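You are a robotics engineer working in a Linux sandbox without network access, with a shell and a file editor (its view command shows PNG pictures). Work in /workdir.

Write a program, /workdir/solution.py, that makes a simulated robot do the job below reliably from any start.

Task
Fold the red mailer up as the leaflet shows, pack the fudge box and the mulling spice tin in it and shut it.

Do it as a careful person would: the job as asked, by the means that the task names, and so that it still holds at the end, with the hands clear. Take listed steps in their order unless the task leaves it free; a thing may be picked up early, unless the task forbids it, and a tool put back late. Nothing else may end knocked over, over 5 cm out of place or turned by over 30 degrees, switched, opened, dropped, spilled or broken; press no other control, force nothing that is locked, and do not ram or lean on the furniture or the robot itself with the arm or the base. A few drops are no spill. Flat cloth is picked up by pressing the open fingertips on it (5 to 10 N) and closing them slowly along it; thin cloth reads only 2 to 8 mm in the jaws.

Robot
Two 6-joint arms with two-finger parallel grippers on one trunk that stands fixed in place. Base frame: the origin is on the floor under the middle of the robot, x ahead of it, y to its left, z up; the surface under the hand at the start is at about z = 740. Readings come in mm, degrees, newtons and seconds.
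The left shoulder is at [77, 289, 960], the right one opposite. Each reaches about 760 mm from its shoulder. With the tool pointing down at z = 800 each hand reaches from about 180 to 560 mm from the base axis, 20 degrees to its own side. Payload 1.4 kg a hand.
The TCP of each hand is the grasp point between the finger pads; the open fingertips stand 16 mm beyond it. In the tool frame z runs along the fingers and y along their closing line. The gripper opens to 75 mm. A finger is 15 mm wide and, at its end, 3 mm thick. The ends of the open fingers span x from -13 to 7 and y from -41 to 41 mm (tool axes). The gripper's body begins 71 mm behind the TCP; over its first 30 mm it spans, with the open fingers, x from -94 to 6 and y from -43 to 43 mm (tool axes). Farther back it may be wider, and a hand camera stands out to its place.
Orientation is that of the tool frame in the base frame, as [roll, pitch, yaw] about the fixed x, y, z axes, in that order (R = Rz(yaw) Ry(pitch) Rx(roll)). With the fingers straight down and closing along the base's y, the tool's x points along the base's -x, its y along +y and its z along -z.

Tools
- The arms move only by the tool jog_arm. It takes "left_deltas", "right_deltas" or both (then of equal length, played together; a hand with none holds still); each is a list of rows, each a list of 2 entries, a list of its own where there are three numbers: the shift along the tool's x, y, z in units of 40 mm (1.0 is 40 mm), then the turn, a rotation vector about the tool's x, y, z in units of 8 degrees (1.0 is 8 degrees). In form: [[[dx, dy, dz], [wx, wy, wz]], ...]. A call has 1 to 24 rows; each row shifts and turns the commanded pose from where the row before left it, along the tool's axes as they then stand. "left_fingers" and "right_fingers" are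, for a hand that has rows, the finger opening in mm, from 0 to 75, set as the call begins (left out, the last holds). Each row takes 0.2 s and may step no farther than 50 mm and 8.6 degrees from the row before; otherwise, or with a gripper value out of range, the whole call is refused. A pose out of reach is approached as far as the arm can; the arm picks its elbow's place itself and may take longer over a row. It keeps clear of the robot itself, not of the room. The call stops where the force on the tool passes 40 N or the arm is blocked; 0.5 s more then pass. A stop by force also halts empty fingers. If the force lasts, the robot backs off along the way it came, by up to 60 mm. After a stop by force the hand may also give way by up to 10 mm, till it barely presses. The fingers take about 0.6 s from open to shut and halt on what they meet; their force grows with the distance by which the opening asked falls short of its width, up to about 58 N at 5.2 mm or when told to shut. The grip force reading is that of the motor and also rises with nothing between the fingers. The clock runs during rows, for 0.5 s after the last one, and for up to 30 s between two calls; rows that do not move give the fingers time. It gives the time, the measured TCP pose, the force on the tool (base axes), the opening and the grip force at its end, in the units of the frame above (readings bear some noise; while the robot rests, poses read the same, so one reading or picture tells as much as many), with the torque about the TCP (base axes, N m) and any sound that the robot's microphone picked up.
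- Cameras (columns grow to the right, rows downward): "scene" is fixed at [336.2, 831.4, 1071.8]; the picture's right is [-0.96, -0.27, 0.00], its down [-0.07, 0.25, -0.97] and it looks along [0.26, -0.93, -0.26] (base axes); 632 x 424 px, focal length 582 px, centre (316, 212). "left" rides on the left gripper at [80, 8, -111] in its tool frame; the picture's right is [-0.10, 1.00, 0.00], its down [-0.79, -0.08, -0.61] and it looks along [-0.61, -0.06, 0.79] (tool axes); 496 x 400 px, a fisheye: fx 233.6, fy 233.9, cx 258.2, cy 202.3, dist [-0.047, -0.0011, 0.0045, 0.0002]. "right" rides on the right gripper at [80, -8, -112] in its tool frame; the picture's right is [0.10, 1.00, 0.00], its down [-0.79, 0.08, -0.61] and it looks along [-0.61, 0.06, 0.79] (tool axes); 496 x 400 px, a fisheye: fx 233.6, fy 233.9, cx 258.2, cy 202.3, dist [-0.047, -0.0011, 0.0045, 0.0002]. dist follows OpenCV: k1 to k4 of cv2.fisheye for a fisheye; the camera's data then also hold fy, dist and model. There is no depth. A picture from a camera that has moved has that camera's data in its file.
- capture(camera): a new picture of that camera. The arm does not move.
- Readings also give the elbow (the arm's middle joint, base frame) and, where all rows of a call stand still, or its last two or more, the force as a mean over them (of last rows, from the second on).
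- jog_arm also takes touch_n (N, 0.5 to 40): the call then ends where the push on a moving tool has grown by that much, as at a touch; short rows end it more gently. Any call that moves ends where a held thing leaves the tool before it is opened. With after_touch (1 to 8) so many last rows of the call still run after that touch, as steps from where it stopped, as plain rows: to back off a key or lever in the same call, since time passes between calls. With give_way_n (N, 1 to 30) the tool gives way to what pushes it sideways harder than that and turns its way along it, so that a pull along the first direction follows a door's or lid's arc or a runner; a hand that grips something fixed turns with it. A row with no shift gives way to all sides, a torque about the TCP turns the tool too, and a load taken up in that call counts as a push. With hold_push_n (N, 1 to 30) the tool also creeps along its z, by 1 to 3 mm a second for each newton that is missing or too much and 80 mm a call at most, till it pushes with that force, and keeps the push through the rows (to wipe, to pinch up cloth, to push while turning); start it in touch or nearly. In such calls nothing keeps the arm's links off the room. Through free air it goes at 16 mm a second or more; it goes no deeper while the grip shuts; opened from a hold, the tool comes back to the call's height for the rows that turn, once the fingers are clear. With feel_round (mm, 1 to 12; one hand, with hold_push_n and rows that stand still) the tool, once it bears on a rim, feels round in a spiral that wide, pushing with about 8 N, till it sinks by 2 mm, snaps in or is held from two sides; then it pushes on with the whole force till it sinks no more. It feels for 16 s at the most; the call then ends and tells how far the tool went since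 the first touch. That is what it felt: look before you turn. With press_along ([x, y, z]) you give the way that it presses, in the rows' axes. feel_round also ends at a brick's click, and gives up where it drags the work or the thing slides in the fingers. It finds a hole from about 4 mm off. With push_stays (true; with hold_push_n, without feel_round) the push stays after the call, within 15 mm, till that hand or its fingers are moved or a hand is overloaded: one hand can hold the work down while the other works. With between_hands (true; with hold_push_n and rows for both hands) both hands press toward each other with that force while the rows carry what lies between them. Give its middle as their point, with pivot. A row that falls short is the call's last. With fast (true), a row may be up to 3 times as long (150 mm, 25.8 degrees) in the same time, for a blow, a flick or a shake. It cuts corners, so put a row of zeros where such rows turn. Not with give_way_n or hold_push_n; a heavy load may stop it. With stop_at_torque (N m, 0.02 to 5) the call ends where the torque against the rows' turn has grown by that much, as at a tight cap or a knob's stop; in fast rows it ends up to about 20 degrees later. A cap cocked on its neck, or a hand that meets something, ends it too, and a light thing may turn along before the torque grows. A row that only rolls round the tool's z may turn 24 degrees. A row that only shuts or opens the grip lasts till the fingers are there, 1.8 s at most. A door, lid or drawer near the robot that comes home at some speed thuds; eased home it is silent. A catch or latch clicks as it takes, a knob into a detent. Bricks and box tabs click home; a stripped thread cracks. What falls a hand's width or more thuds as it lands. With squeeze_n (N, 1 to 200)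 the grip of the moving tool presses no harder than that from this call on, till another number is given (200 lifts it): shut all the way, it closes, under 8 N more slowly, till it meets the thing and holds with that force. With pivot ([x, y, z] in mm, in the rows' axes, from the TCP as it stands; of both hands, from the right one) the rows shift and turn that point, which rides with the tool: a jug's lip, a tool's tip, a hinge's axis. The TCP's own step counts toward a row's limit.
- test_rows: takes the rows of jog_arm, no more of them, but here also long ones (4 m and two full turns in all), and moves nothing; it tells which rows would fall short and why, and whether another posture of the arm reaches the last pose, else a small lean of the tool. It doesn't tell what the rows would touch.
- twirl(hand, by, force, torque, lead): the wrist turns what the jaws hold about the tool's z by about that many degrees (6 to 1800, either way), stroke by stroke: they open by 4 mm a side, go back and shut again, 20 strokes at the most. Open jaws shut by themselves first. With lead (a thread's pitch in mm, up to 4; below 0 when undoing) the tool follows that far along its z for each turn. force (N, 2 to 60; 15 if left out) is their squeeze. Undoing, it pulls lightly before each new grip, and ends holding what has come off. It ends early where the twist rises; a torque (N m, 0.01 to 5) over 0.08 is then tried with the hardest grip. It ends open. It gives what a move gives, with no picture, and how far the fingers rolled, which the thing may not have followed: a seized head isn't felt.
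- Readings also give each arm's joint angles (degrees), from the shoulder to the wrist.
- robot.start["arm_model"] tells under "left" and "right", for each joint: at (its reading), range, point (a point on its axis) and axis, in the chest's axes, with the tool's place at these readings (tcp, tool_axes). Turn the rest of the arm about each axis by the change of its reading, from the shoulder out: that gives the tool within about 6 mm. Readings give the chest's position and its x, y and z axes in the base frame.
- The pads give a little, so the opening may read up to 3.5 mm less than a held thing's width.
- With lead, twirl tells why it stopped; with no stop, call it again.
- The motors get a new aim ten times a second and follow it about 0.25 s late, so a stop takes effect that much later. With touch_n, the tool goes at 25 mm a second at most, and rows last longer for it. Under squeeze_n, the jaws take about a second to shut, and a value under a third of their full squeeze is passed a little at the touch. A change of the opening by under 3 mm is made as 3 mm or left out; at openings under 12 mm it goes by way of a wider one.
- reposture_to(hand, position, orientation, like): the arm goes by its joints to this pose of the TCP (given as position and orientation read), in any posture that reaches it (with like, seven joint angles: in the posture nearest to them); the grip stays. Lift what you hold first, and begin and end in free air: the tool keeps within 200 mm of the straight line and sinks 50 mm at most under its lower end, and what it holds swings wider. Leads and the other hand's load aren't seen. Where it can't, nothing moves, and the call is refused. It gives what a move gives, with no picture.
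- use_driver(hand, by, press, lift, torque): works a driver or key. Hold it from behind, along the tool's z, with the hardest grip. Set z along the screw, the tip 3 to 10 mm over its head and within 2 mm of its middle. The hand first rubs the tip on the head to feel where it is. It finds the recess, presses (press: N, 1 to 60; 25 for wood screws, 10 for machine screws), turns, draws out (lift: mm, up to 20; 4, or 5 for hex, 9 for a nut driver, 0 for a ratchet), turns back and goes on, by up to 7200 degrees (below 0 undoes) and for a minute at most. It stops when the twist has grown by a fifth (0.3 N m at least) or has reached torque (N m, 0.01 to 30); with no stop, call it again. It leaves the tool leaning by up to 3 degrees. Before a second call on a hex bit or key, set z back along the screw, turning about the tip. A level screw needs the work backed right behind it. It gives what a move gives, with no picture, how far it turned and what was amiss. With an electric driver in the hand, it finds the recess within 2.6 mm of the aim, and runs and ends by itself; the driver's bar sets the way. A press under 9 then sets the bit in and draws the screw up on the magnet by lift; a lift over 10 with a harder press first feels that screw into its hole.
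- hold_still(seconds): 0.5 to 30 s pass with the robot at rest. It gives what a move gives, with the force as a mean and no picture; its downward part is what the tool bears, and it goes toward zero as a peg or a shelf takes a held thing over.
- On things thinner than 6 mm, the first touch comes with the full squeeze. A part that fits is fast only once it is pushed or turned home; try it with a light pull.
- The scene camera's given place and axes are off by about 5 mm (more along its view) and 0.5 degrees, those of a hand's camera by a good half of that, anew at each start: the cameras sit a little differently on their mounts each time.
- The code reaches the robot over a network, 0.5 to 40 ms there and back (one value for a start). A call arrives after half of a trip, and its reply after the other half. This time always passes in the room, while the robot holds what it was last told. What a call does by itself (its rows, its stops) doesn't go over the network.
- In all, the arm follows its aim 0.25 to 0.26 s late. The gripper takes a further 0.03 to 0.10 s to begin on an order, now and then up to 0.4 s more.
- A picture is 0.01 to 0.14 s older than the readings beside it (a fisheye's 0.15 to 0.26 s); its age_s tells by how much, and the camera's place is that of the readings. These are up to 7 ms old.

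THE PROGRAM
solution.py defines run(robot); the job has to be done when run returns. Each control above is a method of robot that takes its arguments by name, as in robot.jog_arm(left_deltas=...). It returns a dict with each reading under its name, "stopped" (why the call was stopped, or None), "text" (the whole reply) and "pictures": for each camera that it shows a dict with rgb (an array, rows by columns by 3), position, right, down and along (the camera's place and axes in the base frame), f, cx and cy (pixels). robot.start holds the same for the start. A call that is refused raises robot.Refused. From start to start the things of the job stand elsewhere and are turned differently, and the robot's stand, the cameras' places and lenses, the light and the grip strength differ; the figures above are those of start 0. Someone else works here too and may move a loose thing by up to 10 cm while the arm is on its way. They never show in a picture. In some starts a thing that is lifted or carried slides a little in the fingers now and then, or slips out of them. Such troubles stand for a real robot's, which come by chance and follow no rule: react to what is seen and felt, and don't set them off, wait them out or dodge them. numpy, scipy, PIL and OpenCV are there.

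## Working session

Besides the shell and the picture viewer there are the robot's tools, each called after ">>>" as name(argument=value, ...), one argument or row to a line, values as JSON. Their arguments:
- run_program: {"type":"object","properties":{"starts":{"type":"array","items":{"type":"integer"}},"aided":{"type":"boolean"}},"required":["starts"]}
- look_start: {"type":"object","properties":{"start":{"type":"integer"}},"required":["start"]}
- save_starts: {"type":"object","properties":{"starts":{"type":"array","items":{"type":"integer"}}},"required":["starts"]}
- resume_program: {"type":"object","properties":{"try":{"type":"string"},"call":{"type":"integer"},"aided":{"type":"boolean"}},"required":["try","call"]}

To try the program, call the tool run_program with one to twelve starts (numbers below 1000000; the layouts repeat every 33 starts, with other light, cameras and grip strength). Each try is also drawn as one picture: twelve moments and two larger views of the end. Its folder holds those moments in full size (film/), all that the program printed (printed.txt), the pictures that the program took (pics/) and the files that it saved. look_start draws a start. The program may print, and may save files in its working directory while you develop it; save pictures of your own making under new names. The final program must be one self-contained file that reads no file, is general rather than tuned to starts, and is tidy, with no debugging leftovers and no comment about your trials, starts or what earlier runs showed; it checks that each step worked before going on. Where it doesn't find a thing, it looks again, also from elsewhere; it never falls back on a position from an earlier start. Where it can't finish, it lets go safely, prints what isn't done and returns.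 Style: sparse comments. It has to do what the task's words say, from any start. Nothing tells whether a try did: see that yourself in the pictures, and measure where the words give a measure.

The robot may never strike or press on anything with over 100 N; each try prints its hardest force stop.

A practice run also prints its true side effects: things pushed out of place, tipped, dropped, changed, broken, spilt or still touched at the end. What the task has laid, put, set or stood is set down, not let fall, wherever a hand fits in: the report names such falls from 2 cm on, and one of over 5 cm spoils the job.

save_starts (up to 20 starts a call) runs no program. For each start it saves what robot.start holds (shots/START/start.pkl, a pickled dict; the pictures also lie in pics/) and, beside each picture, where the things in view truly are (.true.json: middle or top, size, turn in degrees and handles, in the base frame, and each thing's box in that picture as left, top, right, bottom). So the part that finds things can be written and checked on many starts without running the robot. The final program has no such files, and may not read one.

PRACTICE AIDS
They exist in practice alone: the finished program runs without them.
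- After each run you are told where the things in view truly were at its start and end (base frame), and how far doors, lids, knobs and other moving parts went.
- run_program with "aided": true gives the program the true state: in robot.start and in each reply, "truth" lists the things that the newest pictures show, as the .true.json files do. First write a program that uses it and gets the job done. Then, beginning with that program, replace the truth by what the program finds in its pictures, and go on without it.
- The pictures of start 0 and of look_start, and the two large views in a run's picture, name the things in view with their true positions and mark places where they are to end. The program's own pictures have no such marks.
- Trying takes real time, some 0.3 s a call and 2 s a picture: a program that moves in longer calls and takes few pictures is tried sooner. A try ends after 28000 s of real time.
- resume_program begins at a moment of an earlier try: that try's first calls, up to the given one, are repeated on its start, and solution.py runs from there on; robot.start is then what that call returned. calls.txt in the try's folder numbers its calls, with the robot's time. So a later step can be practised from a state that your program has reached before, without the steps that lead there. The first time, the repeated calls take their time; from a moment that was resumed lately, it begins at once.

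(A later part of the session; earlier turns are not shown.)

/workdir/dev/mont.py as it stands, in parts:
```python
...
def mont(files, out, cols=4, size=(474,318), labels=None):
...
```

```bash
cd /workdir; cat src/h_lid.py src/i_run.py; cat dev/dv.py dev/e42.py dev/sm.py dev/lg.sh dev/h.py dev/v.py dev/mont.py
```

```text
# ---------------------------------------------------------------- packing and shutting

WORK_TUCK = planar(402, 0, -90)
LID = ('lid', 'tuck flap')
TUCK_REST = 54
WING_WAY = [  # the wing's angle, place of the pushing fingertip along and before the lid, opening
    (15, 120, 8, 12), (35, 115, 24, 29), (55, 106, 34, 39), (75, 95, 40, 45), (95, 80, 41, 46), (115, 65, 38, 43),
    (135, 54, 30, 35), (150, 48, 22, 26), (165, 45, 13, 15)]
SHUT_WAY = [  # lid, tuck flap, push toward the hinge
    (35, 94, 3), (38, 102, 2.8), (42, 110, 2.5), (47, 116, 2.2), (52, 116, 2), (61, 116, 2), (69, 114, 2)]


def fingertip(k, opening):
    """Tool point of the finger on the tuck flap (0) or on the lid (1)."""
    return np.array([0, (.5 - k) * opening, 16])


def pinch_way(tilt):
    return rot('x', tilt) @ tilted(0, -12, 0)


class Packer(Folder):
    """Packs the tray and shuts its lid."""

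    def __init__(self, robot):
        super().__init__(robot)
        self.packed = {}

    def find_in_tray(self, h, name, floor):
        """Tells whether the thing is seen to lie in the tray."""
        s = OUT[h]
        for p, way in (((10, -12, 105), (0, 0, 9)), ((0, -20, 120), (-90, 0, 12)), ((-20, -12, 100), (0, -15, 15))):
            with suppress(Trouble):
                self.reach(h, mirrored(s, p, way), 75)
            self.eye.look(h)
            for level in sorted({floor, 3}, reverse=True):
                item = find_item(self.eye.view, name, TABLE + level)
                report_item(self, name, item) #dev
                if item and (np.abs((place := inv(self.B) @ item['pose'])[:2, 3]) < [70, 45]).all():
                    self.packed[name] = dict(item, place=place)
                    return True
        return False

    def pack(self, name):
        h, below = self.hand_for[name], list(self.packed.values())
        s, floor = OUT[h], 3 + sum(item['size'][2] for item in below)
        x, y = np.clip(below[0]['place'][:2, 3], [-30, -16], [30, 8]) if below else (0, 3)
        for _ in range(4):
            G, item = self.pick(h, name)
            width = item['size'][1]
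            M = pose([x, y, floor + width / 13], rot('x', 9) @ rot('z', 180 * (s * G[0, 0] < 0)))
            Q, beside = M @ G, self.B @ pose([s * 200 - x, -20, 0]) @ M
            way = level_way(h, G, item['pose'], beside[:2, 3], [yaw_of(beside)])
            way += [raised(beside @ G, 88 - floor), self.B @ raised(Q, 88 - floor), self.B @ raised(Q, 25)]
            carried = self.carry(h, way, item)
            show(self, 'above', [h]) #dev
            if carried:
                self.hands.settle(h, within=2)
                self.go(h, raised(Q, -1), step=6)
                show(self, 'down', [h]) #dev
            self.hands.grip(h, width + 7, squeeze_n=200)
            P = self.aim(h)
            self.go(h, [raised(P, 30), raised(P, max(35, 120 - P[2, 3]))])
            self.eye.moved(2, 1)
            if self.find_in_tray(h, name, floor):
                return self.rest(h)
            self.seek(name)
        raise Trouble('the %s does not get into the mailer' % name)

    def pack_both(self):
        self.rest(*HANDS)
        for name in ITEMS:
            if name not in self.packed:
                self.pack(name)

    def tuck_grasp(self, h, lid=None, tuck=None):
        s, angles = OUT[h], self.angles
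        M = self.panel('tuck flap', lid=angles['lid'] if lid is None else lid,
                       tuck_flap=angles['tuck flap'] if tuck is None else tuck)
        z = -unit([s * .92, .39, 0])
        x = np.array([-s * z[1], s * z[0], 0])
        return M @ put([s * 42, 250, 1.5], np.column_stack([x, np.cross(z, x), z]))

    def hold_tuck(self, h):
        if h not in self.holding:
            self.take(h, lambda: self.tuck_grasp(h), -55 * UP, 40, 3)

    def fold_tuck(self):
        if self.angles['tuck flap'] > 40:
            return
        self.hold_front('left', (-40, 180, 42), 90, WORK_TUCK)
        self.hold_tuck('right')
        rest, turns = self.angles['lid'], np.array([20, 45, 70, 95, 115])
        lids = rest + (-35 - rest) * turns / 115
        self.go('right', [self.tuck_grasp('right', lid, tuck) for lid, tuck in zip(lids, turns)],
                force=[-self.panel('lid', lid=lid)[:3, 2] * (crease_moment(154, tuck) + crease_moment(164, -lid)) / 110
                       for lid, tuck in zip(lids, turns)])
        show(self, 'tuck', ['right']) #dev
        self.go('right', [self.tuck_grasp('right', -20, 80), self.tuck_grasp('right', 0, TUCK_REST)])
        show(self, 'back', ['right']) #dev
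        self.eye.expect({'lid': 0, 'tuck flap': TUCK_REST}, 5)
        self.eye.moved(3, 2)

    def overfold_wing(self, side):
        s, name = OUT[side], side + ' lid wing'
        R = mirrored(s, UP, (183, -70, -2))[:3, :3]
        tip = lambda opening: (0, np.sign(R[:, 1] @ self.panel('lid')[:3, 2]) * opening / 2, 16)
        at = lambda x, before, opening: put(apply(self.panel('lid'), (s * x, 180, 1.5 + before)), R, tip(opening))
        self.approach(side, lambda: backed(at(120, -20, 0), 45), 0)
        self.go(side, at(120, -20, 0))
        normal, rest = self.panel('lid')[:3, 2], self.angles[name]
        for angle, x, before, opening in WING_WAY:
            push = frames({**self.angles, name: angle})[name][:3, 2] * crease_moment(99, angle, rest) / 38
            push -= normal * (push @ normal) * np.clip((angle - 95) / 30, 0, 1)
            self.go(side, at(x, before, opening), force=push, point=tip(opening), opening=opening, step=10, wait=2)
            show(self, 'w%d' % angle, [side], tip(opening)) #dev
        self.hands.grip(side, 0, squeeze_n=25)
        show(self, 'pinch', [side]) #dev
        for x, before, opening in ((52, 32, 40), (70, 50, 58), (98, 54, 62)):
            self.go(side, at(x, before, opening), opening=opening, step=15, wait=2, squeeze_n=200)
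        self.go(side, backed(self.aim(side), 55))
        self.eye.moved(3, 2)
        self.eye.loosen(3, 'lid', 'tuck flap')
        self.measure(side, {name: (-10, 92, 125)}, 4)

    def fold_wings(self):
        for side in HANDS:
            name, holder = side + ' lid wing', OTHER[side]
            if self.angles[name] > 85:
                continue
            if holder not in self.holding:
                self.let_go(side)
                self.rest(side)
                self.eye.loosen(5, 'lid', 'tuck flap')
                self.hold_tuck(holder)
            self.go(holder, self.tuck_grasp(holder, 0), force=-7 * UP)
            self.eye.expect({'lid': 0}, 4)
            self.let_go(side)
            for _ in range(3):
                self.overfold_wing(side)
                if self.angles[name] > 85:
                    break
            else:
                raise Trouble('the %s does not stay folded' % name)
        for h in HANDS:
            self.let_go(h)
        self.eye.loosen(5, 'lid', 'tuck flap')

    def on_lid(self, lid, tuck, r, d):
        """Points on the tuck flap and on the lid, r and d from the crease between them."""
        return np.array([apply(self.panel('tuck flap', lid=lid, tuck_flap=tuck), (15, 229 + r, 0)),
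                         apply(self.panel('lid', lid=lid), (15, 229 - d, 0))])

    def felt(self, guess):
        """Lid, tuck, r and d as the right hand's fingertips tell them."""
        tips = apply(self.at('right'), [fingertip(k, self.hands.arm['right'].width) for k in (0, 1)])
        return least_squares(lambda v: (self.on_lid(*v) - tips)[:, 1:].ravel(), guess).x

    def lid_push(self, p, lid, rest):
        """The force at p that turns the lid, and the way from p to its hinge."""
        lever = (p - apply(self.panel('lid'), (0, 119.4, 1.5))) * [0, 1, 1]
        return np.cross([1, 0, 0], lever) * crease_moment(164, lid - rest) / (lever @ lever), -unit(lever)

    def bend_tuck(self):
        """One fingertip on the tuck flap bends it and draws the lid along; gives the state reached and the force."""
        arm, tip, (lid_rest, tuck_rest) = self.hands.arm['right'], fingertip(0, 66), (self.angles[n] for n in LID)
        extra, end = np.zeros(3), max(33, lid_rest + 2)
        for share, tilt in ((0, 25), (.3, 14), (.55, 5), (.8, -2), (1, -6)):
            lid, tuck = lid_rest + (end - lid_rest) * share ** .8, tuck_rest + (88 - tuck_rest) * share
            p, crease = self.on_lid(lid, tuck, 36, 0)
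            push, inward = self.lid_push(p, lid, lid_rest)
            push += inward * (4 * (tuck - tuck_rest) - np.cross(p - crease, push)[0]) / np.cross(p - crease, inward)[0]
            self.go('right', put(p, pinch_way(max(tilt, lid - 42)), tip), force=push + extra, point=tip, opening=66, step=10)
            show(self, 'a%d/%d' % (lid, tuck), ['right'], tip) #dev
            extra += .5 * np.linalg.solve(arm.softness(tip), arm.miss(tip)) @ self.B[:3, :3] * [0, 1, 1]
        return lid, tuck

    def guide_tuck_in(self):
        """The jaws pinch lid and tuck flap together and swing them down till the flap is behind the front wall."""
        arm, rest = self.hands.arm['right'], self.angles['lid']
        first, _ = self.bend_tuck()
        r, d, more = 36, 33, 0
        for lid, tuck, radial in SHUT_WAY:
            lid = max(lid, first)
            for _ in range(3 if lid > 60 else 1):
                a, b = self.on_lid(lid, tuck, r, d)
                push, inward = self.lid_push((a + b) / 2, lid, rest)
                P = put((a + b) / 2, pinch_way(np.degrees(np.arctan2(b[2] - a[2], b[1] - a[1]))))
                self.go('right', P, force=push + more * unit(push) + radial * inward, opening=norm(b - a), step=8, wait=2)
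                now = self.felt([lid, tuck, r, d])
                if lid < 60:
                    self.eye.moved(3, 1)
                    self.eye.expect(dict(zip(LID, now)), 5)
                    self.eye.look('right')
                    now = self.felt(now)
                show(self, 'c%d/%d %s' % (lid, tuck, vec(now)), ['right']) #dev
                r, d = np.clip(now[2:], 26, 44)
                more = np.clip(more + .1 * (lid - now[0]), -1.5, 4)
                if now[0] > lid - 3:
                    break
        return d

    def press_lid(self, d):
        """The finger on the lid goes on pressing while the other leaves the tuck flap."""
        narrow = self.hands.arm['right'].width
        for lid, opening, tilt, newtons in ((71, narrow + 7, 27, 3), (74, narrow + 14, 16, 3), (79, 62, 3, 3), (85, 62, 3, 4),
                                            (91, 62, 3, 6), (91, 62, 3, 12)):
            tip = fingertip(1, opening)
            P = put(self.on_lid(lid, 90, 0, d)[1], pinch_way(tilt), tip)
            self.go('right', P, force=newtons * self.panel('lid', lid=lid)[:3, 2], point=tip, opening=opening, step=6, wait=2)
            show(self, 'p%d' % lid, ['right'], tip) #dev
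        self.go('right', [raised(P, z) for z in (8, 40, 90)], step=15)

    def shut(self):
        self.rest('left')
        for _ in range(4):
            if self.angles['lid'] > 86:
                return
            self.approach('right', lambda: put(self.on_lid(*(self.angles[n] for n in LID), 36, 0)[0] + 25 * UP,
                                               pinch_way(25), fingertip(0, 66)), 66)
            self.press_lid(self.guide_tuck_in())
            self.eye.moved(4, 2)
            self.eye.expect({'left lid wing': 92, 'right lid wing': 92}, 3)
            self.measure('right', {'lid': (30, 88, 94), 'tuck flap': (30, 88, 110)}, 30)
        raise Trouble('the lid does not stay shut')


# ---------------------------------------------------------------- the job

def ears(side):
    return [side + ' back ear', side + ' front ear']


STEPS = [  # what is to be done, how, and the creases that it moves
    ('find the mailer and the two things', Packer.survey, []),
    ('set the two things aside', Packer.set_both_aside, []),
    ('lay out the blank', Packer.lay_out_blank, []),
    ('lift the front wall', Packer.lift_front_wall, ['front wall']),
    ('fold the back wall up', Packer.fold_back_wall, ['back wall']),
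    ('fold the front wall up', Packer.fold_front_wall, ['front wall']),
    ('fold the right ears in', Packer.fold_right_ears, ['front wall', *ears('right')]),
    ('fold the left ears in', Packer.fold_left_ears, ['front wall', *ears('left')]),
    ('lock the left side', Packer.fold_left_side, side_creases('left')),
    ('lock the right side', Packer.fold_right_side, side_creases('right')),
    ('pack the two things', Packer.pack_both, []),
    ('fold the tuck flap', Packer.fold_tuck, list(LID)),
    ('fold the wings', Packer.fold_wings, [*LID, 'left lid wing', 'right lid wing']),
    ('shut the lid', Packer.shut, list(LID))]


def take_hands_away(job):
    """Lets go of whatever is held and brings both hands to rest."""
    for h, arm in job.hands.arm.items():
        with suppress(Trouble):
            if h in job.holding:
                job.let_go(h)
            elif job.room(h, arm.now(), arm.width, job.obstacles()) < 10:
                job.hands.move(**{h: arm.now()}, fingers={h: arm.width + 16 * (arm.width > 1)}, wait=3, squeeze_n=200)
                job.hands.move(**{h: raised(backed(arm.now(), 60), 15)}, step=15)
    job.holding.clear()
    for h in HANDS * 2:
        with suppress(Trouble):
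            if norm(gap(job.hands.arm[h].goal, REST[h])) > 15:
                job.rest(h)


def carry_out(job, step, creases):
    """Tries a step up to three times; gives what went wrong at the last, or None."""
    for again in range(3):
        try:
            if again and job.lying | job.packed:
                job.eye.moved(15, 6)
                job.measure(HANDS[again % 2], {name: (-30, job.angles[name], 120) for name in creases}, 6)
            return step(job)
        except (Trouble, job.hands.robot.Refused) as trouble:
            say('TROUBLE', trouble, traceback.format_exc()[-500:]) #dev
            wrong = trouble
            take_hands_away(job)
    return wrong


def run(robot):
    job = Packer(robot)
    for k, (_, step, creases) in enumerate(STEPS):
        if isinstance(wrong := carry_out(job, step, creases), Exception):
            print('Stopped because %s. Not done: %s.' % (wrong, '; '.join(what for what, *_ in STEPS[k:])))
            return
    take_hands_away(job)
    print('The mailer is folded, packed and shut.')


# ================================================================ DEV
import os, pickle, glob, time, traceback
np.set_printoptions(precision=1, suppress=True, linewidth=220)
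_lf = None; _real={}; _count={}
def say(*a):
    global _lf
    if _lf is None: _lf = open('log.txt', 'w')
    print(*a, file=_lf, flush=True)
class Spy:
    def __init__(s, robot):
        s.r = robot; s.start = robot.start; s.Refused = robot.Refused; s.n = 0; s.truth = {}; s.note(robot.start); s.t=0
    def note(s, r):
        s.t=r.get('time',0) if 'time' in r else getattr(s,'t',0)
        for t in r.get('truth', []) or []: s.truth[t['name'].replace('red mailer ', '')] = dict(t, n=s.n)
    def __getattr__(s, k):
        def f(**kw):
            t0=time.time(); r = getattr(s.r, k)(**kw); s.n += 1; s.note(r); _real[k]=_real.get(k,0)+time.time()-t0; _count[k]=_count.get(k,0)+1
            extra = [l[:160] for l in r['text'].split('\n') if l and not l.startswith(('time', 'left_', 'right_', 'chest', 'stops so far')) and 'joints allow' not in l]
            if extra and k not in ('capture','test_rows'): say('   !', s.n, [e[:75] for e in extra], *([vec(r[h+'_wrist_force']) for h in HANDS] if r.get('stopped') else []))
            return r
        return f
SHORT = {'front wall':'F','back wall':'B','left front ear':'lfe','right front ear':'rfe','left back ear':'lbe','right back ear':'rbe','left outer wall':'lo','right outer wall':'ro','left wall top':'lt','right wall top':'rt','left inner wall':'li','right inner wall':'ri','lid':'L','left lid wing':'lw','right lid wing':'rw','tuck flap':'T'}
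_shown={}
def angles_text(spy,every=False):
    o=[]
    for n, t in sorted(spy.truth.items()):
        if n in SHORT and (abs(t['now']-_shown.get(n,0))>1.5 or every and abs(t['now'])>1.5):
            _shown[n]=t['now']; o.append(f"{SHORT[n]}={t['now']:.0f}{'' if t['n']==spy.n else '?'}")
    return ' '.join(o)
PIV={'front wall':(0,-56.5),'back wall':(0,56.5),'lid':(0,119.4),'tuck flap':(0,229)}
for _h,_s in OUT.items(): PIV.update({_h+' outer wall':(93.3*_s,0),_h+' wall top':(156.3*_s,0),_h+' inner wall':(163.1*_s,0),_h+' front ear':(90*_s,-88.8),_h+' back ear':(90*_s,88.8),_h+' lid wing':(82.2*_s,172.7)})
def true_angles(spy): return {n:t['now'] for n,t in spy.truth.items() if n in PANELS}
def true_box(spy):
    m = spy.truth['red mailer']; F=frames(true_angles(spy)); a=[[0,0]]; b=[m['centre'][:2]]
    for n,t in spy.truth.items():
        if n in PIV and t['n']==m['n']: a.append(apply(F[n],[*PIV[n],1.5])[:2]); b.append(t['pivot'][:2])
    a=np.array(a); b=np.array(b)
    o=least_squares(lambda v:np.r_[(a@rot('z',v[2])[:2,:2].T+v[:2]-b).ravel(),v[2]-m['yaw']],[*m['centre'][:2],m['yaw']],loss='soft_l1')
    return planar(*o.x)
def vec(v,d=0): return '['+' '.join(f'{x:.{d}f}'.replace('-0','0',1) if abs(x)<.5*10**-d else f'{x:.{d}f}' for x in v)+']'
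def box_text(spy,B):
    m = spy.truth.get('red mailer')
    if not m: return ''
    return vec(gap(B,true_box(spy))[[0,1,5]],1)+(f" tilt{m['tilt']:.0f}" if m['tilt']>.7 else '')+('' if m['n']==spy.n else '?')
def show(W, tag, hs=HANDS, point=TIP):
    H=W.hands; spy = H.robot; o = f'[{spy.n}] {tag:7s}'; I = inv(W.B)
    for h in hs:
        a = H.arm[h]; o += f" {h[0]}:{vec(apply(I @ a.now(), point))} e{vec(apply(I @ a.now(), point) - apply(I @ a.goal, point))}"+(f" f{vec(I[:3,:3]@a.push[0])}" if a.push[0].any() else '')+f" w{a.width:.1f}"+(f' g{a.grip:.0f}' if a.grip>3 else '')
    say(o, '|', angles_text(spy), '|', box_text(spy,W.B))
def tab_text(W,side):
    t=true_angles(W.hands.robot); p=apply(frames(t)[side+' inner wall'],[OUT[side]*226.9,0,1.5]); return f"tab{abs(p[0]):.1f},{p[2]:.1f}"
def overlay(v,e):
    im=(255*(v.pic['rgb'][:,:,::-1]/255.)**.75).astype(np.uint8); k=1.3; im=cv2.resize(im,None,fx=k,fy=k,interpolation=cv2.INTER_CUBIC)
    for c in cv2.findContours(v.free.copy(),cv2.RETR_LIST,cv2.CHAIN_APPROX_NONE)[0]: cv2.polylines(im,[((c+.5)*k).astype(np.int32)],True,(255,120,0),1)
    for u,f,d,c in zip(e['u'],e['found'],e['denied'],e['cut']):
        cv2.circle(im,tuple(np.round(((u+.5)*k-.5)*8).astype(int).tolist()),9,((255,255,0) if c else (0,255,0)) if f else (255,0,255) if d else (128,128,128),-1,cv2.LINE_AA,3)
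    return im
def report_look(T,view,fit,tag,before=None):
    spy=T.hands.robot; e=fit['edges']; t=true_angles(spy); o=f"[{spy.n}] look {view.arm.h[0]} {tag} {e['found'].sum()}/{e['denied'].sum()}/{len(e['u'])} s{fit['surprise']:.0f}"
    if before: o+=' d'+vec(gap(inv(before[0])@before[1],inv(T.B)@view.camera()),1)
    A=T.angles if tag=='ok' else dict(zip(CREASES,fit['angles']))
    o+=' '+' '.join(f"{SHORT[n]}={A[n]:.0f}~{T.doubt(n):.0f}({t.get(n,np.nan):.0f})" for n in CREASES if abs(A[n]-t.get(n,A[n]))>2.5 or T.doubt(n)>3 or n in getattr(T,'searched',()))
    say(o,'|',box_text(spy,T.B))
    cv2.imwrite(f'L{spy.n}_{tag}.jpg',overlay(view,e))
def dump_look(T,view,search):
    spy=T.hands.robot; arms={h:{k:v for k,v in a.__dict__.items() if k!='lens'} for h,a in T.hands.arm.items()}
    pickle.dump(dict(x=T.x,P=T.P.astype(np.float32),rocking=T.rocking,edge=T.table_edge,pic=view.pic,h=view.arm.h,arms=arms,search=search,truth=spy.truth,n=spy.n,extra={k:v for k,v in T.__dict__.items() if k not in ('hands','x','P','view')}),open(f'L{spy.n}.pkl','wb'))
def report_item(W,name,item):
    spy=W.hands.robot; t=spy.truth.get(name)
    if item is None: return say(f'[{spy.n}] item',name[:5],'NOT SEEN')
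    o=f"[{spy.n}] item {name[:5]} {vec([*item['pose'][:2,3],yaw_of(item['pose'])])} e{item['error']:.1f} {item['size'][2]}"
    if t: g=gap(planar(*t['centre'][:2],t['yaw']),item['pose']); o+=' off'+vec([g[0],g[1],wrap(g[5],180)])
    say(o)
def snap(W, cam, tag):
    p = W.hands.picture(cam); cv2.imwrite(f'{tag}_{cam}.png', p['rgb'][:, :, ::-1]); return p
def checkpoint(W, name):
    H=W.hands; spy=H.robot; skip=lambda d,*k:{a:b for a,b in d.items() if a not in k}
    pickle.dump(dict(W=skip(W.__dict__,'hands','eye'),H=skip(H.__dict__,'robot','arm'),arm={h:a.__dict__ for h,a in H.arm.items()},T=skip(W.eye.__dict__,'hands','view'),n=spy.n,truth=spy.truth),open(f'cp_{name}.pkl','wb'))
    say('CHECKPOINT', name, os.path.basename(os.getcwd()), spy.n, f't={spy.t:.0f} cpu={time.process_time():.0f}', {k[:3]:(_count[k],round(v)) for k,v in _real.items()}, vec(W.eye.x[60:63]), angles_text(spy,True))
def restore(robot, run, name, cls=None):
    d = pickle.load(open(glob.glob(f'/workdir/runs/{run}*/cp_{name}.pkl')[0], 'rb')); spy = Spy(robot); spy.n = d['n']; spy.truth = d['truth'] | spy.truth
    class Old:
        start=dict(d['H']['reply'],pictures={h:d['arm'][h]['lens'] for h in HANDS})
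    W=(cls or Job)(Old); W.__dict__.update(d['W']); W.hands.__dict__.update(d['H']); W.hands.robot=spy; W.eye.__dict__.update(d['T'])
    for h in HANDS: W.hands.arm[h].__dict__.update(d['arm'][h])
    return W
Job=Packer
def go_on(robot,run=None,name=None,until=None,prepare=None):
    W=restore(robot,run,name) if run else Job(Spy(robot)); names=[s[1].__name__ for s in STEPS]
    if prepare: prepare(W)
    try:
        for what,step,creases in STEPS[names.index(name)+1 if name in names else 0:]:
            if isinstance(wrong:=carry_out(W,step,creases),Exception): say('GAVE UP',what,wrong); print('GAVE UP',what,wrong); return W
            checkpoint(W,step.__name__)
            if step.__name__==until: return W
        take_hands_away(W); show(W,'END'); print('DONE')
    except Exception: say(traceback.format_exc()[-900:]); print('CRASH')
    return W
"""summary of runs: sm.py 077 [-v]"""
import sys,glob,re,os
for d in sorted(glob.glob(f'/workdir/runs/{sys.argv[1]}*')):
    L=open(d+'/log.txt').read().split('\n') if os.path.exists(d+'/log.txt') else []
    o=[]; last=None
    for l in L:
        if l.startswith('CHECKPOINT'):
            p=l.split(); last=l
            if 'curled' not in p[1]: o.append(''.join(w[0] for w in p[1].split('_'))+':'+p[3])
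        elif l.startswith('TROUBLE'): o.append('\n   TROUBLE '+l[8:].split(' Traceback')[0][:70].split('  ')[0]+'\n  ')
        elif l.startswith('GAVE'): o.append(l[:90])
        elif ' LOST ' in l or ' BAD ' in l: o.append(re.sub(r'\[(\d+)\] look (.) (\w).*',r'<\3\1>',l))
        elif 'NOT SEEN' in l: o.append('<N%s>'%l.split(']')[0][1:])
        elif l.startswith(' ') and '!' in l[:5] and 'left the tool' not in l and 'click' not in l: o.append('{%s %s}'%(l.split()[1],re.sub(r"stopped in row \d+ ",'',l.split('[',1)[1])[1:42]))
        elif 'Error' in l: o.append(l[:120])
    print(os.path.basename(d),' '.join(o))
    if last: print('    ',re.sub(r"\{.*\}",'',last)[11:].replace('?',''))
    p=open(d+'/printed.txt').read().strip().split('\n')[-1] if os.path.exists(d+'/printed.txt') else ''
    print('    ',p[:150])
#!/bin/bash
# compact log: lg.sh [run] [tail n]
cd /workdir; d=$(ls -d runs/${1:-}* | tail -1); echo $d; tail -${2:-200} $d/log.txt | sed -E 's/ +/ /g' | sed -E 's/ w0.0 g4[0-9]//g; s/ \| \|/ |/' | cut -c1-${3:-220}; tail -15 $d/printed.txt
import sys; sys.argv=sys.argv[:1]; exec(open('/workdir/dev/dry.py').read().split("if __name__")[0])
R=setup(2); W=R.W=Packer(R); W.eye.P*=1e-6
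def place(B,**a): W.eye.x[60:63]=[*B[:2,3],yaw_of(B)]; W.eye.x[63:]=0; W.eye.expect({k.replace('_',' '):v for k,v in a.items()},.5)
def tray(**a):
    d={n:90 for n in CREASES if 'lid' not in n and 'tuck' not in n}; d.update({'front wall':88.5,'back wall':88.5}); d.update({k.replace('_',' '):v for k,v in a.items()}); W.eye.expect(d,.5)
import sys,glob,os
sys.path.insert(0,'/workdir/dev')
from mont import mont
from PIL import Image
# usage: v.py run tag1 tag2 ... [crop=l,t,r,b] [cols=n] [w=px]
a=sys.argv[1:]; o=dict(x.split('=') for x in a if '=' in x); a=[x for x in a if '=' not in x]
runs=sorted(glob.glob('/workdir/runs/*'))
d=runs[-1] if a[0]=='-' else [r for r in runs if os.path.basename(r).startswith(a[0])][-1]
fs=[]
for t in a[1:]: fs+=sorted(glob.glob(f'{d}/{t}_*.png') or glob.glob(f'{d}/{t}.png') or glob.glob(f'{d}/{t}'),key=os.path.getmtime)
ims=[]
for f in fs:
    im=Image.open(f).convert('RGB')
    if 'crop' in o and im.size[0]>600: im=im.crop(tuple(map(int,o['crop'].split(','))))
    if 'hcrop' in o and im.size[0]==496: im=im.crop(tuple(map(int,o['hcrop'].split(','))))
    ims.append(im.point(lambda v:int(255*(v/255)**.75)))
w=int(o.get('w',520)); cols=min(int(o.get('cols',3)),len(ims))
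mont(ims,'/workdir/dev/a.png',cols,(w,int(w*ims[0].size[1]/ims[0].size[0])),[os.path.basename(f)[:-4] for f in fs])
import sys
from PIL import Image, ImageDraw
def mont(files, out, cols=4, size=(474,318), labels=None):
    rows=(len(files)+cols-1)//cols
    M=Image.new('RGB',(cols*size[0],rows*size[1]))
    for i,f in enumerate(files):
        im=(Image.open(f) if isinstance(f,str) else f).convert('RGB').resize(size,Image.LANCZOS)
        ImageDraw.Draw(im).text((3,3),labels[i] if labels else str(i),fill=(255,255,0))
        M.paste(im,((i%cols)*size[0],(i//cols)*size[1]))
    M.save(out)
```

```bash
cd /workdir; python dev/sm.py 077; grep -n "item\|TROUBLE" runs/077_start30/log.txt | cut -c1-150 | head -20; grep -n "item\|TROUBLE" runs/077_start3/log.txt | cut -c1-150 | head -20; ls runs/077_start30/pics | head -50 | tr '\n' ' '; ls runs/077_start3/pics | tail -24 | tr '\n' ' '
```

```text
077_start0 s:20 sba:44 {59 (left hand): the force on the tool passed} <B63> <B63> lob:83 lfw:111 fbw:141 ffw:157 fre:189 fle:214 fls:254 frs:291 pb:320 ft:339 fw:402 s:436
     shut 077_start0 436 t=743 cpu=43  [396 2 -92] B=91 F=89 lbe=90 lfe=90 li=89 lw=94 lo=90 lt=90 L=91 rbe=90 rfe=90 ri=89 rw=94 ro=90 rt=90 T=88
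     DONE
077_start1 s:16 sba:38 {44 (left hand): the force on the tool passed} lob:59 lfw:82 <B103> <B103> fbw:130 ffw:147 fre:177 {189 the left forearm leant on something, up t} {191 the left forearm leant on something, up t} fle:200 fls:240 frs:280 pb:307 ft:323 fw:383 s:422
     shut 077_start1 422 t=737 cpu=46  [398 1 -91] B=91 F=89 lbe=90 lfe=90 li=89 lw=94 lo=90 lt=90 L=91 rbe=90 rfe=90 ri=90 rw=94 ro=90 rt=90 T=88
     DONE
077_start11 s:20 sba:47 lob:75 lfw:100 fbw:146 ffw:163 fre:199 fle:223 fls:266 frs:310 pb:344 ft:358 fw:418 s:449
     shut 077_start11 449 t=790 cpu=45  [403 2 -90] B=91 F=89 lbe=90 lfe=90 li=88 lw=96 lo=90 lt=91 L=91 rbe=90 rfe=90 ri=89 rw=95 ro=90 rt=90 T=88
     DONE
077_start18 s:20 sba:50 lob:71 lfw:92 fbw:119 ffw:136 fre:165 fle:188 fls:227 frs:267 pb:295 ft:307 fw:368 s:424
     shut 077_start18 424 t=743 cpu=46  [427 9 -93] B=91 F=89 lbe=90 lfe=90 li=88 lw=94 lo=90 lt=91 L=92 rbe=90 rfe=90 ri=88 rw=94 ro=90 rt=91 T=88
     DONE
077_start3 s:18 sba:45 lob:73 lfw:96 fbw:166 ffw:183 fre:216 fle:237 fls:280 frs:326 
   TROUBLE a pose is out of the left arm's reach ^^^^^^
   
   TROUBLE a pose is out of the left arm's reach ^^^^^^
   
   TROUBLE a pose is out of the left arm's reach ^^^^^^
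   GAVE UP pack the two things a pose is out of the left arm's reach
     fold_right_side 077_start3 326 t=552 cpu=28  [424 -4 -90] B=89 F=91 lbe=90 lfe=90 li=90 lo=90 lt=90 L=-9 rbe=90 rfe=90 ri=88 ro=90 rt=91
     GAVE UP pack the two things a pose is out of the left arm's reach
077_start30 s:16 
   TROUBLE a pose is out of the left arm's reach ^^^^^^
   
   TROUBLE a pose is out of the left arm's reach ^^^^^^
   
   TROUBLE a pose is out of the left arm's reach ^^^^^^
   GAVE UP set the two things aside a pose is out of the left arm's reach
     survey 077_start30 16 t=28 cpu=7  [362 -119 25] 
     GAVE UP set the two things aside a pose is out of the left arm's reach
077_start5 s:18 sba:42 <B51> <B51> <L51> <B52> <B52> <L52> <B55> <B55> <L55> <B57> <B57> <L57> <B59> <B59> <L59> <B61> <B61> <L61> 
   TROUBLE the mailer cannot be made out y", line 2075, in carry_out
   <B64> <B64> <L64> <B66> <B66> <L66> <B68> <B68> <L68> <B70> <B70> <L70> 
   TROUBLE the mailer cannot be made out s}, 6)
   <B73> <B73> <L73> <B75> <B75> <L75> <B77> <B77> <L77> <B79> <B79> <L79> 
   TROUBLE the mailer cannot be made out s}, 6)
   GAVE UP lay out the blank the mailer cannot be made out
     set_both_aside 077_start5 42 t=78 cpu=8  [307 -34 -109] 
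     GAVE UP lay out the blank the mailer cannot be made out
077_start7 s:19 sba:46 lob:84 lfw:110 fbw:141 ffw:158 fre:191 fle:216 fls:253 frs:296 pb:331 ft:348 fw:410 s:441
     shut 077_start7 441 t=747 cpu=43  [401 1 -91] B=91 F=89 lbe=90 lfe=90 li=90 lw=95 lo=90 lt=89 L=91 rbe=90 rfe=90 ri=89 rw=95 ro=90 rt=90 T=88
     DONE
10:[18] item fudge [439 252 28] e1.5 18 off[-6 -5 -3]
12:[28] item fudge [812 -130 83] e1.4 18 off[401 -624 82]
14:TROUBLE a pose is out of the left arm's reach ^^^^^^
26:TROUBLE a pose is out of the left arm's reach ^^^^^^
38:TROUBLE a pose is out of the left arm's reach ^^^^^^
11:[20] item fudge [531 286 10] e0.9 18 off[1 -2 -1]
13:[28] item fudge [393 480 3] e2.2 18 off[-3 -2 2]
14:[32] item mulli [418 -380 50] e2.0 18 off[-3 0 -1]
15:[35] item mulli [416 -379 51] e1.7 18 off[-3 2 0]
17:[44] item mulli [400 -477 1] e1.3 18 off[-5 0 0]
155:[330] item fudge [742 -140 68] e2.2 18 off[335 -628 67]
157:TROUBLE a pose is out of the left arm's reach ^^^^^^
169:TROUBLE a pose is out of the left arm's reach ^^^^^^
181:TROUBLE a pose is out of the left arm's reach ^^^^^^
000_left.json 000_left.png 000_right.json 000_right.png 000_scene.json 000_scene.png 001_left.json 001_left.png 002_right.json 002_right.png 008_left.json 008_left.png 010_left.json 010_left.png 013_left.json 013_left.png 015_right.json 015_right.png 018_right.json 018_right.png 020_right.json 020_right.png 023_left.json 023_left.png 035_left.json 035_left.png 042_right.json 042_right.png 047_left.json 047_left.png 279_left.json 279_left.png 285_left.json 285_left.png 287_left.json 287_left.png 292_left.json 292_left.png 321_left.json 321_left.png 327_left.json 327_left.png 337_right.json 337_right.png 342_right.json 342_right.png 366_right.json 366_right.png 373_left.json 373_left.png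 377_right.json 377_right.png 381_left.json 381_left.png 
```

```bash
cd /workdir; python - <<'E'
import sys; sys.path.insert(0,'dev')
from mont import mont
from PIL import Image
fs=['runs/077_start30/pics/023_left.png','runs/077_start30/pics/035_left.png','runs/077_start3/pics/373_left.png']
mont([Image.open(f) for f in fs],'dev/a.png',3,(496,400),fs)
E
cat runs/077_start30/pics/035_left.json | head -c 900; ls dev; cat dev/dry.py | head -80
```

```text
{"position": [319.8, 494.8, 937.2], "right": [0.1212, 0.9926, 0.0071], "down": [0.8005, -0.1019, 0.5907], "along": [0.5871, -0.0659, -0.8069], "f": 233.6, "cx": 258.2, "cy": 202.3, "fy": 233.9, "dist": [-0.047, -0.0011, 0.0045, 0.0002], "model": "fisheye", "age_s": 0.197}a.png
b.png
cal.pkl
draw.py
dry.py
dv.py
e1.py
e10.py
e11.py
e12.py
e13.py
e14.py
e15.py
e16.py
e17.py
e18.py
e19.py
e2.py
e20.py
e21.py
e22.py
e23.py
e24.py
e25.py
e26.py
e27.py
e28.py
e29.py
e3.py
e30.py
e31.py
e4.py
e40.py
e41.py
e42.py
e5.py
e6.py
e7.py
e8.py
e9.py
ex.py
flat.py
h.py
l2.sh
lg.sh
lib.py
lid.py
log.sh
mk.sh
mont.py
o1.py
old_a_core.py
old_c_mailer.py
old_dv.py
old_f_skills.py
old_h_lid.py
opt.py
p1.py
p10.py
p11.py
p12.py
p13.py
p14.py
p2.py
p3.py
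p4.py
p5.py
p6.py
p7.py
p8.py
p9.py
pl.py
r.py
sides.py
sm.py
t1.py
t10.py
t11.py
t2.py
t20.py
t21.py
t22.py
t23.py
t3.py
t30.py
t31.py
t4.py
t40.py
t5.py
t6.py
t7.py
t8.py
t9.py
v.py
vis.py
walls.py
"""Kinematic dry run: python dev/dry.py start [start...]"""
import glob,pickle,json,sys,time,traceback
import os; os.chdir('/workdir')
for f in sorted(glob.glob('src/*.py')): exec(compile(open(f).read(),f,'exec'))
np.set_printoptions(precision=0, suppress=True, linewidth=220)
V='-v' in sys.argv
say=lambda *a:print('   ',*a)
show=snap=report_item=checkpoint=lambda *a,**k:None
CAL_MEAN[12:]=0; tab_text=vec=lambda *a:''
class Fake:
    class Refused(Exception): pass
    def __init__(s,st):
        s.start=st; s.r={k:v for k,v in st.items() if k!='pictures'}; s.t=0; s.n=0; s.pics=0; s.closed={h:0 for h in HANDS}; s.worst={}; s.tag=''; s.leaf=None
        s.P={h:pose(st[h+'_position'],Rotation.from_euler('xyz',st[h+'_orientation'],degrees=True).as_matrix()) for h in HANDS}
    def note(s,k,v):
        if v<s.worst.get(k,(1e9,))[0]: s.worst[k]=(round(v),s.where)
    def jog_arm(s,**o):
        s.n+=1; s.r['text']=''; s.r['stopped']=None; f=sys._getframe()
        while f and f.f_code.co_name in ('jog_arm','send','move','go','travel','reach','approach','settle','grip','insist','inspect','measure','rest'): f=f.f_back
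        s.where=f'{f.f_code.co_name}:{f.f_lineno}'
        for h in HANDS:
            if h+'_fingers' in o:
                w=o[h+'_fingers']; s.r[h+'_width']=max(w,s.closed[h]) if o.get('squeeze_n',200)<200 else w
                if w==13: s.r['text']='click'
        for i in range(max(len(o.get(h+'_deltas',[])) for h in HANDS)):
            s.t+=.2; b={}
            for h in HANDS:
                if h+'_deltas' in o: d=o[h+'_deltas'][i]; s.P[h]=s.P[h]@nudge(np.r_[np.array(d[0])*40,np.array(d[1])*8])
                q,m=inverse(h,s.P[h]); b[h]=arm_balls(h,q,s.r[h+'_width'])
                if h+'_deltas' in o:
                    s.note('joint',m); s.note('stand',stand_gap(h,b[h]))
                    if s.leaf is not None: s.note('leaf',ball_gap(b[h],s.leaf))
            s.note('arms',ball_gap(b['left'],b['right']))
        if s.leaf is not None and hasattr(s,'W'): s.note('card-leaf',ball_gap(np.c_[(X:=apply(s.W.B,card_dots(s.W.angles))[::3]),0*X[:,0]],s.leaf))
        s.t+=.5
        for h in HANDS: s.r[h+'_position']=s.P[h][:3,3].tolist(); s.r[h+'_orientation']=Rotation.from_matrix(s.P[h][:3,:3]).as_euler('xyz',degrees=True).tolist()
        return dict(s.r)
    def capture(s,camera): s.pics+=1; return s.start
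    def hold_still(s,seconds): return dict(s.r)
def fake_look(self,h,search=None,**k):
    R=self.hands.robot; R.pics+=1
    if self.P[62,62]>90**2: self.x[60:63]=R.box
    if search: 
        p=self.promise(h,self.hands.arm[h].goal,list(search))
        if V or p>3: say('look',h,list(search),'promise %.1f'%p)
    self.P=np.diag(np.minimum(np.diag(self.P),1)); self.view=self.hands; return True
Tracker.look=fake_look
View=lambda hands,h:hands
near_edge=lambda v:v.robot.edge
def find_item(v,name,floor=TABLE,**k):
    W=v.robot.W; it=W.lying.get(name) or v.robot.items[name]
    return dict(it,pose=W.B@pose([0,3,floor-TABLE])) if floor>TABLE else dict(it)
_aims=Hands.aims_for
def aims_for(self,h,poses,pushes,point): self.arm[h].drag*=0; return _aims(self,h,poses,0*pushes,point)
Hands.aims_for=aims_for
_take=Folder.take; _pick=Clearer.pick
def take(self,h,P,way,opening,width): self.hands.robot.closed[h]=width; return _take(self,h,P,way,opening,width)
def pick(self,h,name): self.hands.robot.closed[h]=ITEMS[name]['size'][1]; return _pick(self,h,name)
Folder.take=take; Clearer.pick=pick
def setup(s):
    st=pickle.load(open(f'shots/{s}/start.pkl','rb')); R=Fake(st)
    T={t['name']:t for f in glob.glob(f'shots/{s}/pics/*.true.json') for t in json.load(open(f))['things']}; m=T['red mailer']; R.box=[*m['centre'][:2],m['yaw']]
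    R.items={n:dict(pose=planar(*T[n]['centre'][:2],T[n]['yaw']),size=ITEMS[n]['size'],error=1,whole=True) for n in ITEMS}; R.edge=230; R.T=T
    return R
if __name__=='__main__':
  for s in [int(a) for a in sys.argv[1:] if a.isdigit()]:
    R=setup(s); W=R.W=globals().get('Packer',Folder)(R); t0=time.time(); print('start',s,np.array(R.box))
    steps=[getattr(W,s[1].__name__) for s in STEPS[:3 if '-1' in sys.argv else 99]]
    try:
        for f in steps:
            f()
            if V or '-1' not in sys.argv: print(f.__name__,f't={R.t:.0f} n={R.n} pics={R.pics} cpu={time.time()-t0:.0f}',{k:v for k,v in R.worst.items() if v[0]<12}); R.worst={}
    except Exception: print(traceback.format_exc()[-700:])
    if '-1' in sys.argv: print(f't={R.t:.0f} n={R.n} pics={R.pics} cpu={time.time()-t0:.0f}',{k:v for k,v in R.worst.items() if v[0]<12})
```

View /workdir/dev/a.png

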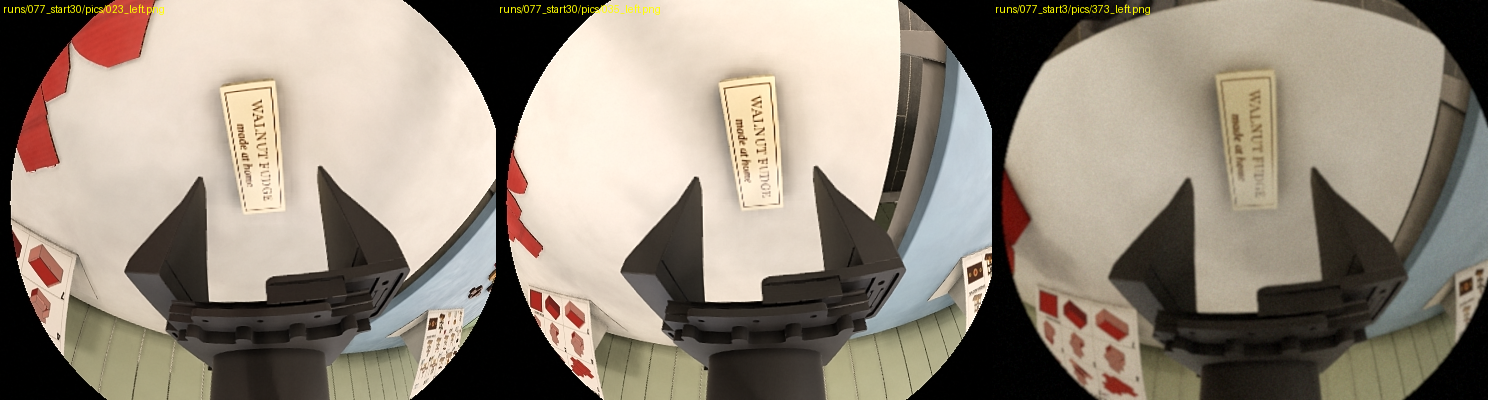

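```bash
cd /workdir; cat dev/t30.py dev/t31.py dev/t40.py | head -60; ls runs/077_start3 | head -30 | tr '\n' ' '; ls runs/077_start3/pics/*.true.json 2>/dev/null | wc -l; nproc; free -g | head -2
```

```text
import sys; sys.argv=['x']; __name__='m'; exec(open('/workdir/dev/dry.py').read())
for s in range(33):
    R=setup(s); W=R.W=Packer(R); W.eye.x[60:63]=R.box; W.eye.P*=0; W.lying=dict(R.items); o=''
    for n,h in zip(ITEMS,HANDS):
        it=R.items[n]; az,far=bearing(h,it['pose'][:3,3]); G=W.grasp_for(h,it)
        if far>520 or G is None: o+=f" {h[0]} {it['pose'][:2,3]} far {far:.0f} rel {wrap(yaw_of(it['pose'])-az,180):.0f} "+('RAKE' if G is None else 'tilt %.0f'%np.degrees(np.arccos(-G[2,2])))
    if o: print(s,o)
W.eye.x[63:]=0; W.eye.expect({**{n:90 for n in CREASES},'lid':0,'tuck flap':54},1)
for x,y,yaw in product((380,400,420),(-80,-40,0),(-10,-20,-30)):
    B=planar(x,y,yaw); stop=put((0,58,35),tilted(180,0,-55)); G=B@wall_grasp(-40,180,42,90); q,m=inverse('left',G)
    print(x,y,yaw,'stop',[round(inverse('left',B@P)[1]) for P in (stop,pose([0,30,12])@stop,pose([0,50,30])@stop)],'R',min(round(inverse('right',B@W.guiding(*k)[0])[1]) for k in [(0,54)]+SHUT_WAY),'grasp',round(m),round(stand_gap('left',arm_balls('left',q,30))),inverse('left',B@stop)[0])
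import sys; sys.argv=['x']; __name__='m'; exec(open('/workdir/dev/dry.py').read())
R=setup(11); W=R.W=Packer(R); W.eye.x[60:63]=R.box; W.eye.P*=0; W.lying=dict(R.items)
it=R.items['fudge box']; G=W.grasp_for('left',it); print(G,yaw_of(it['pose']))
for P in level_way('left',G,it['pose'],np.array([400,480]),(0,180)): print(*inverse('left',P))
exec(open('/workdir/dev/h.py').read())
for B in (planar(402,0,-90),planar(390,-40,-90),planar(402,0,-70),planar(390,-30,-60)):
  place(B); tray(lid=-10,tuck_flap=54,left_lid_wing=95,right_lid_wing=95)
  print('B',B[:2,3],yaw_of(B))
  for cam in (0,180):
   for tx in (0,-12):
    o=[]
    for L,T,tilt in ((-10,54,25),(10,68,12),(25,80,-2),(35,88,-11),(40,105,2),(50,114,17),(68,112,34),(90,90,3)):
        p=apply(W.panel('tuck flap',lid=L,tuck_flap=T),(0,265,0)) if L<80 else np.array([0,-78,63])
        R=tilted(cam,tx,tilt); w=56 if L<38 or L>80 else 42
        P=B@put(p,R,(0,-w/2*np.sign(R[1,1]),16)); q,m=inverse('right',P)
        o.append('%d/%d'%(m,stand_gap('right',arm_balls('right',q,w))))
    print(cam,tx,o,np.round(q))
L1.pkl L10.pkl L10_ok.jpg L113.pkl L113_ok.jpg L117.pkl L117_ok.jpg L12.pkl L12_ok.jpg L132.pkl L132_ok.jpg L136.pkl L136_ok.jpg L14.pkl L14_ok.jpg L151.pkl L151_ok.jpg L153.pkl L153_ok.jpg L16.pkl L164.pkl L164_ok.jpg L166.pkl L166_ok.jpg L168.pkl L168_ok.jpg L16_ok.jpg L170.pkl L170_ok.jpg L18.pkl 0
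2
               total        used        free      shared  buff/cache   available
Mem:               3           0           3           0           0           3
```

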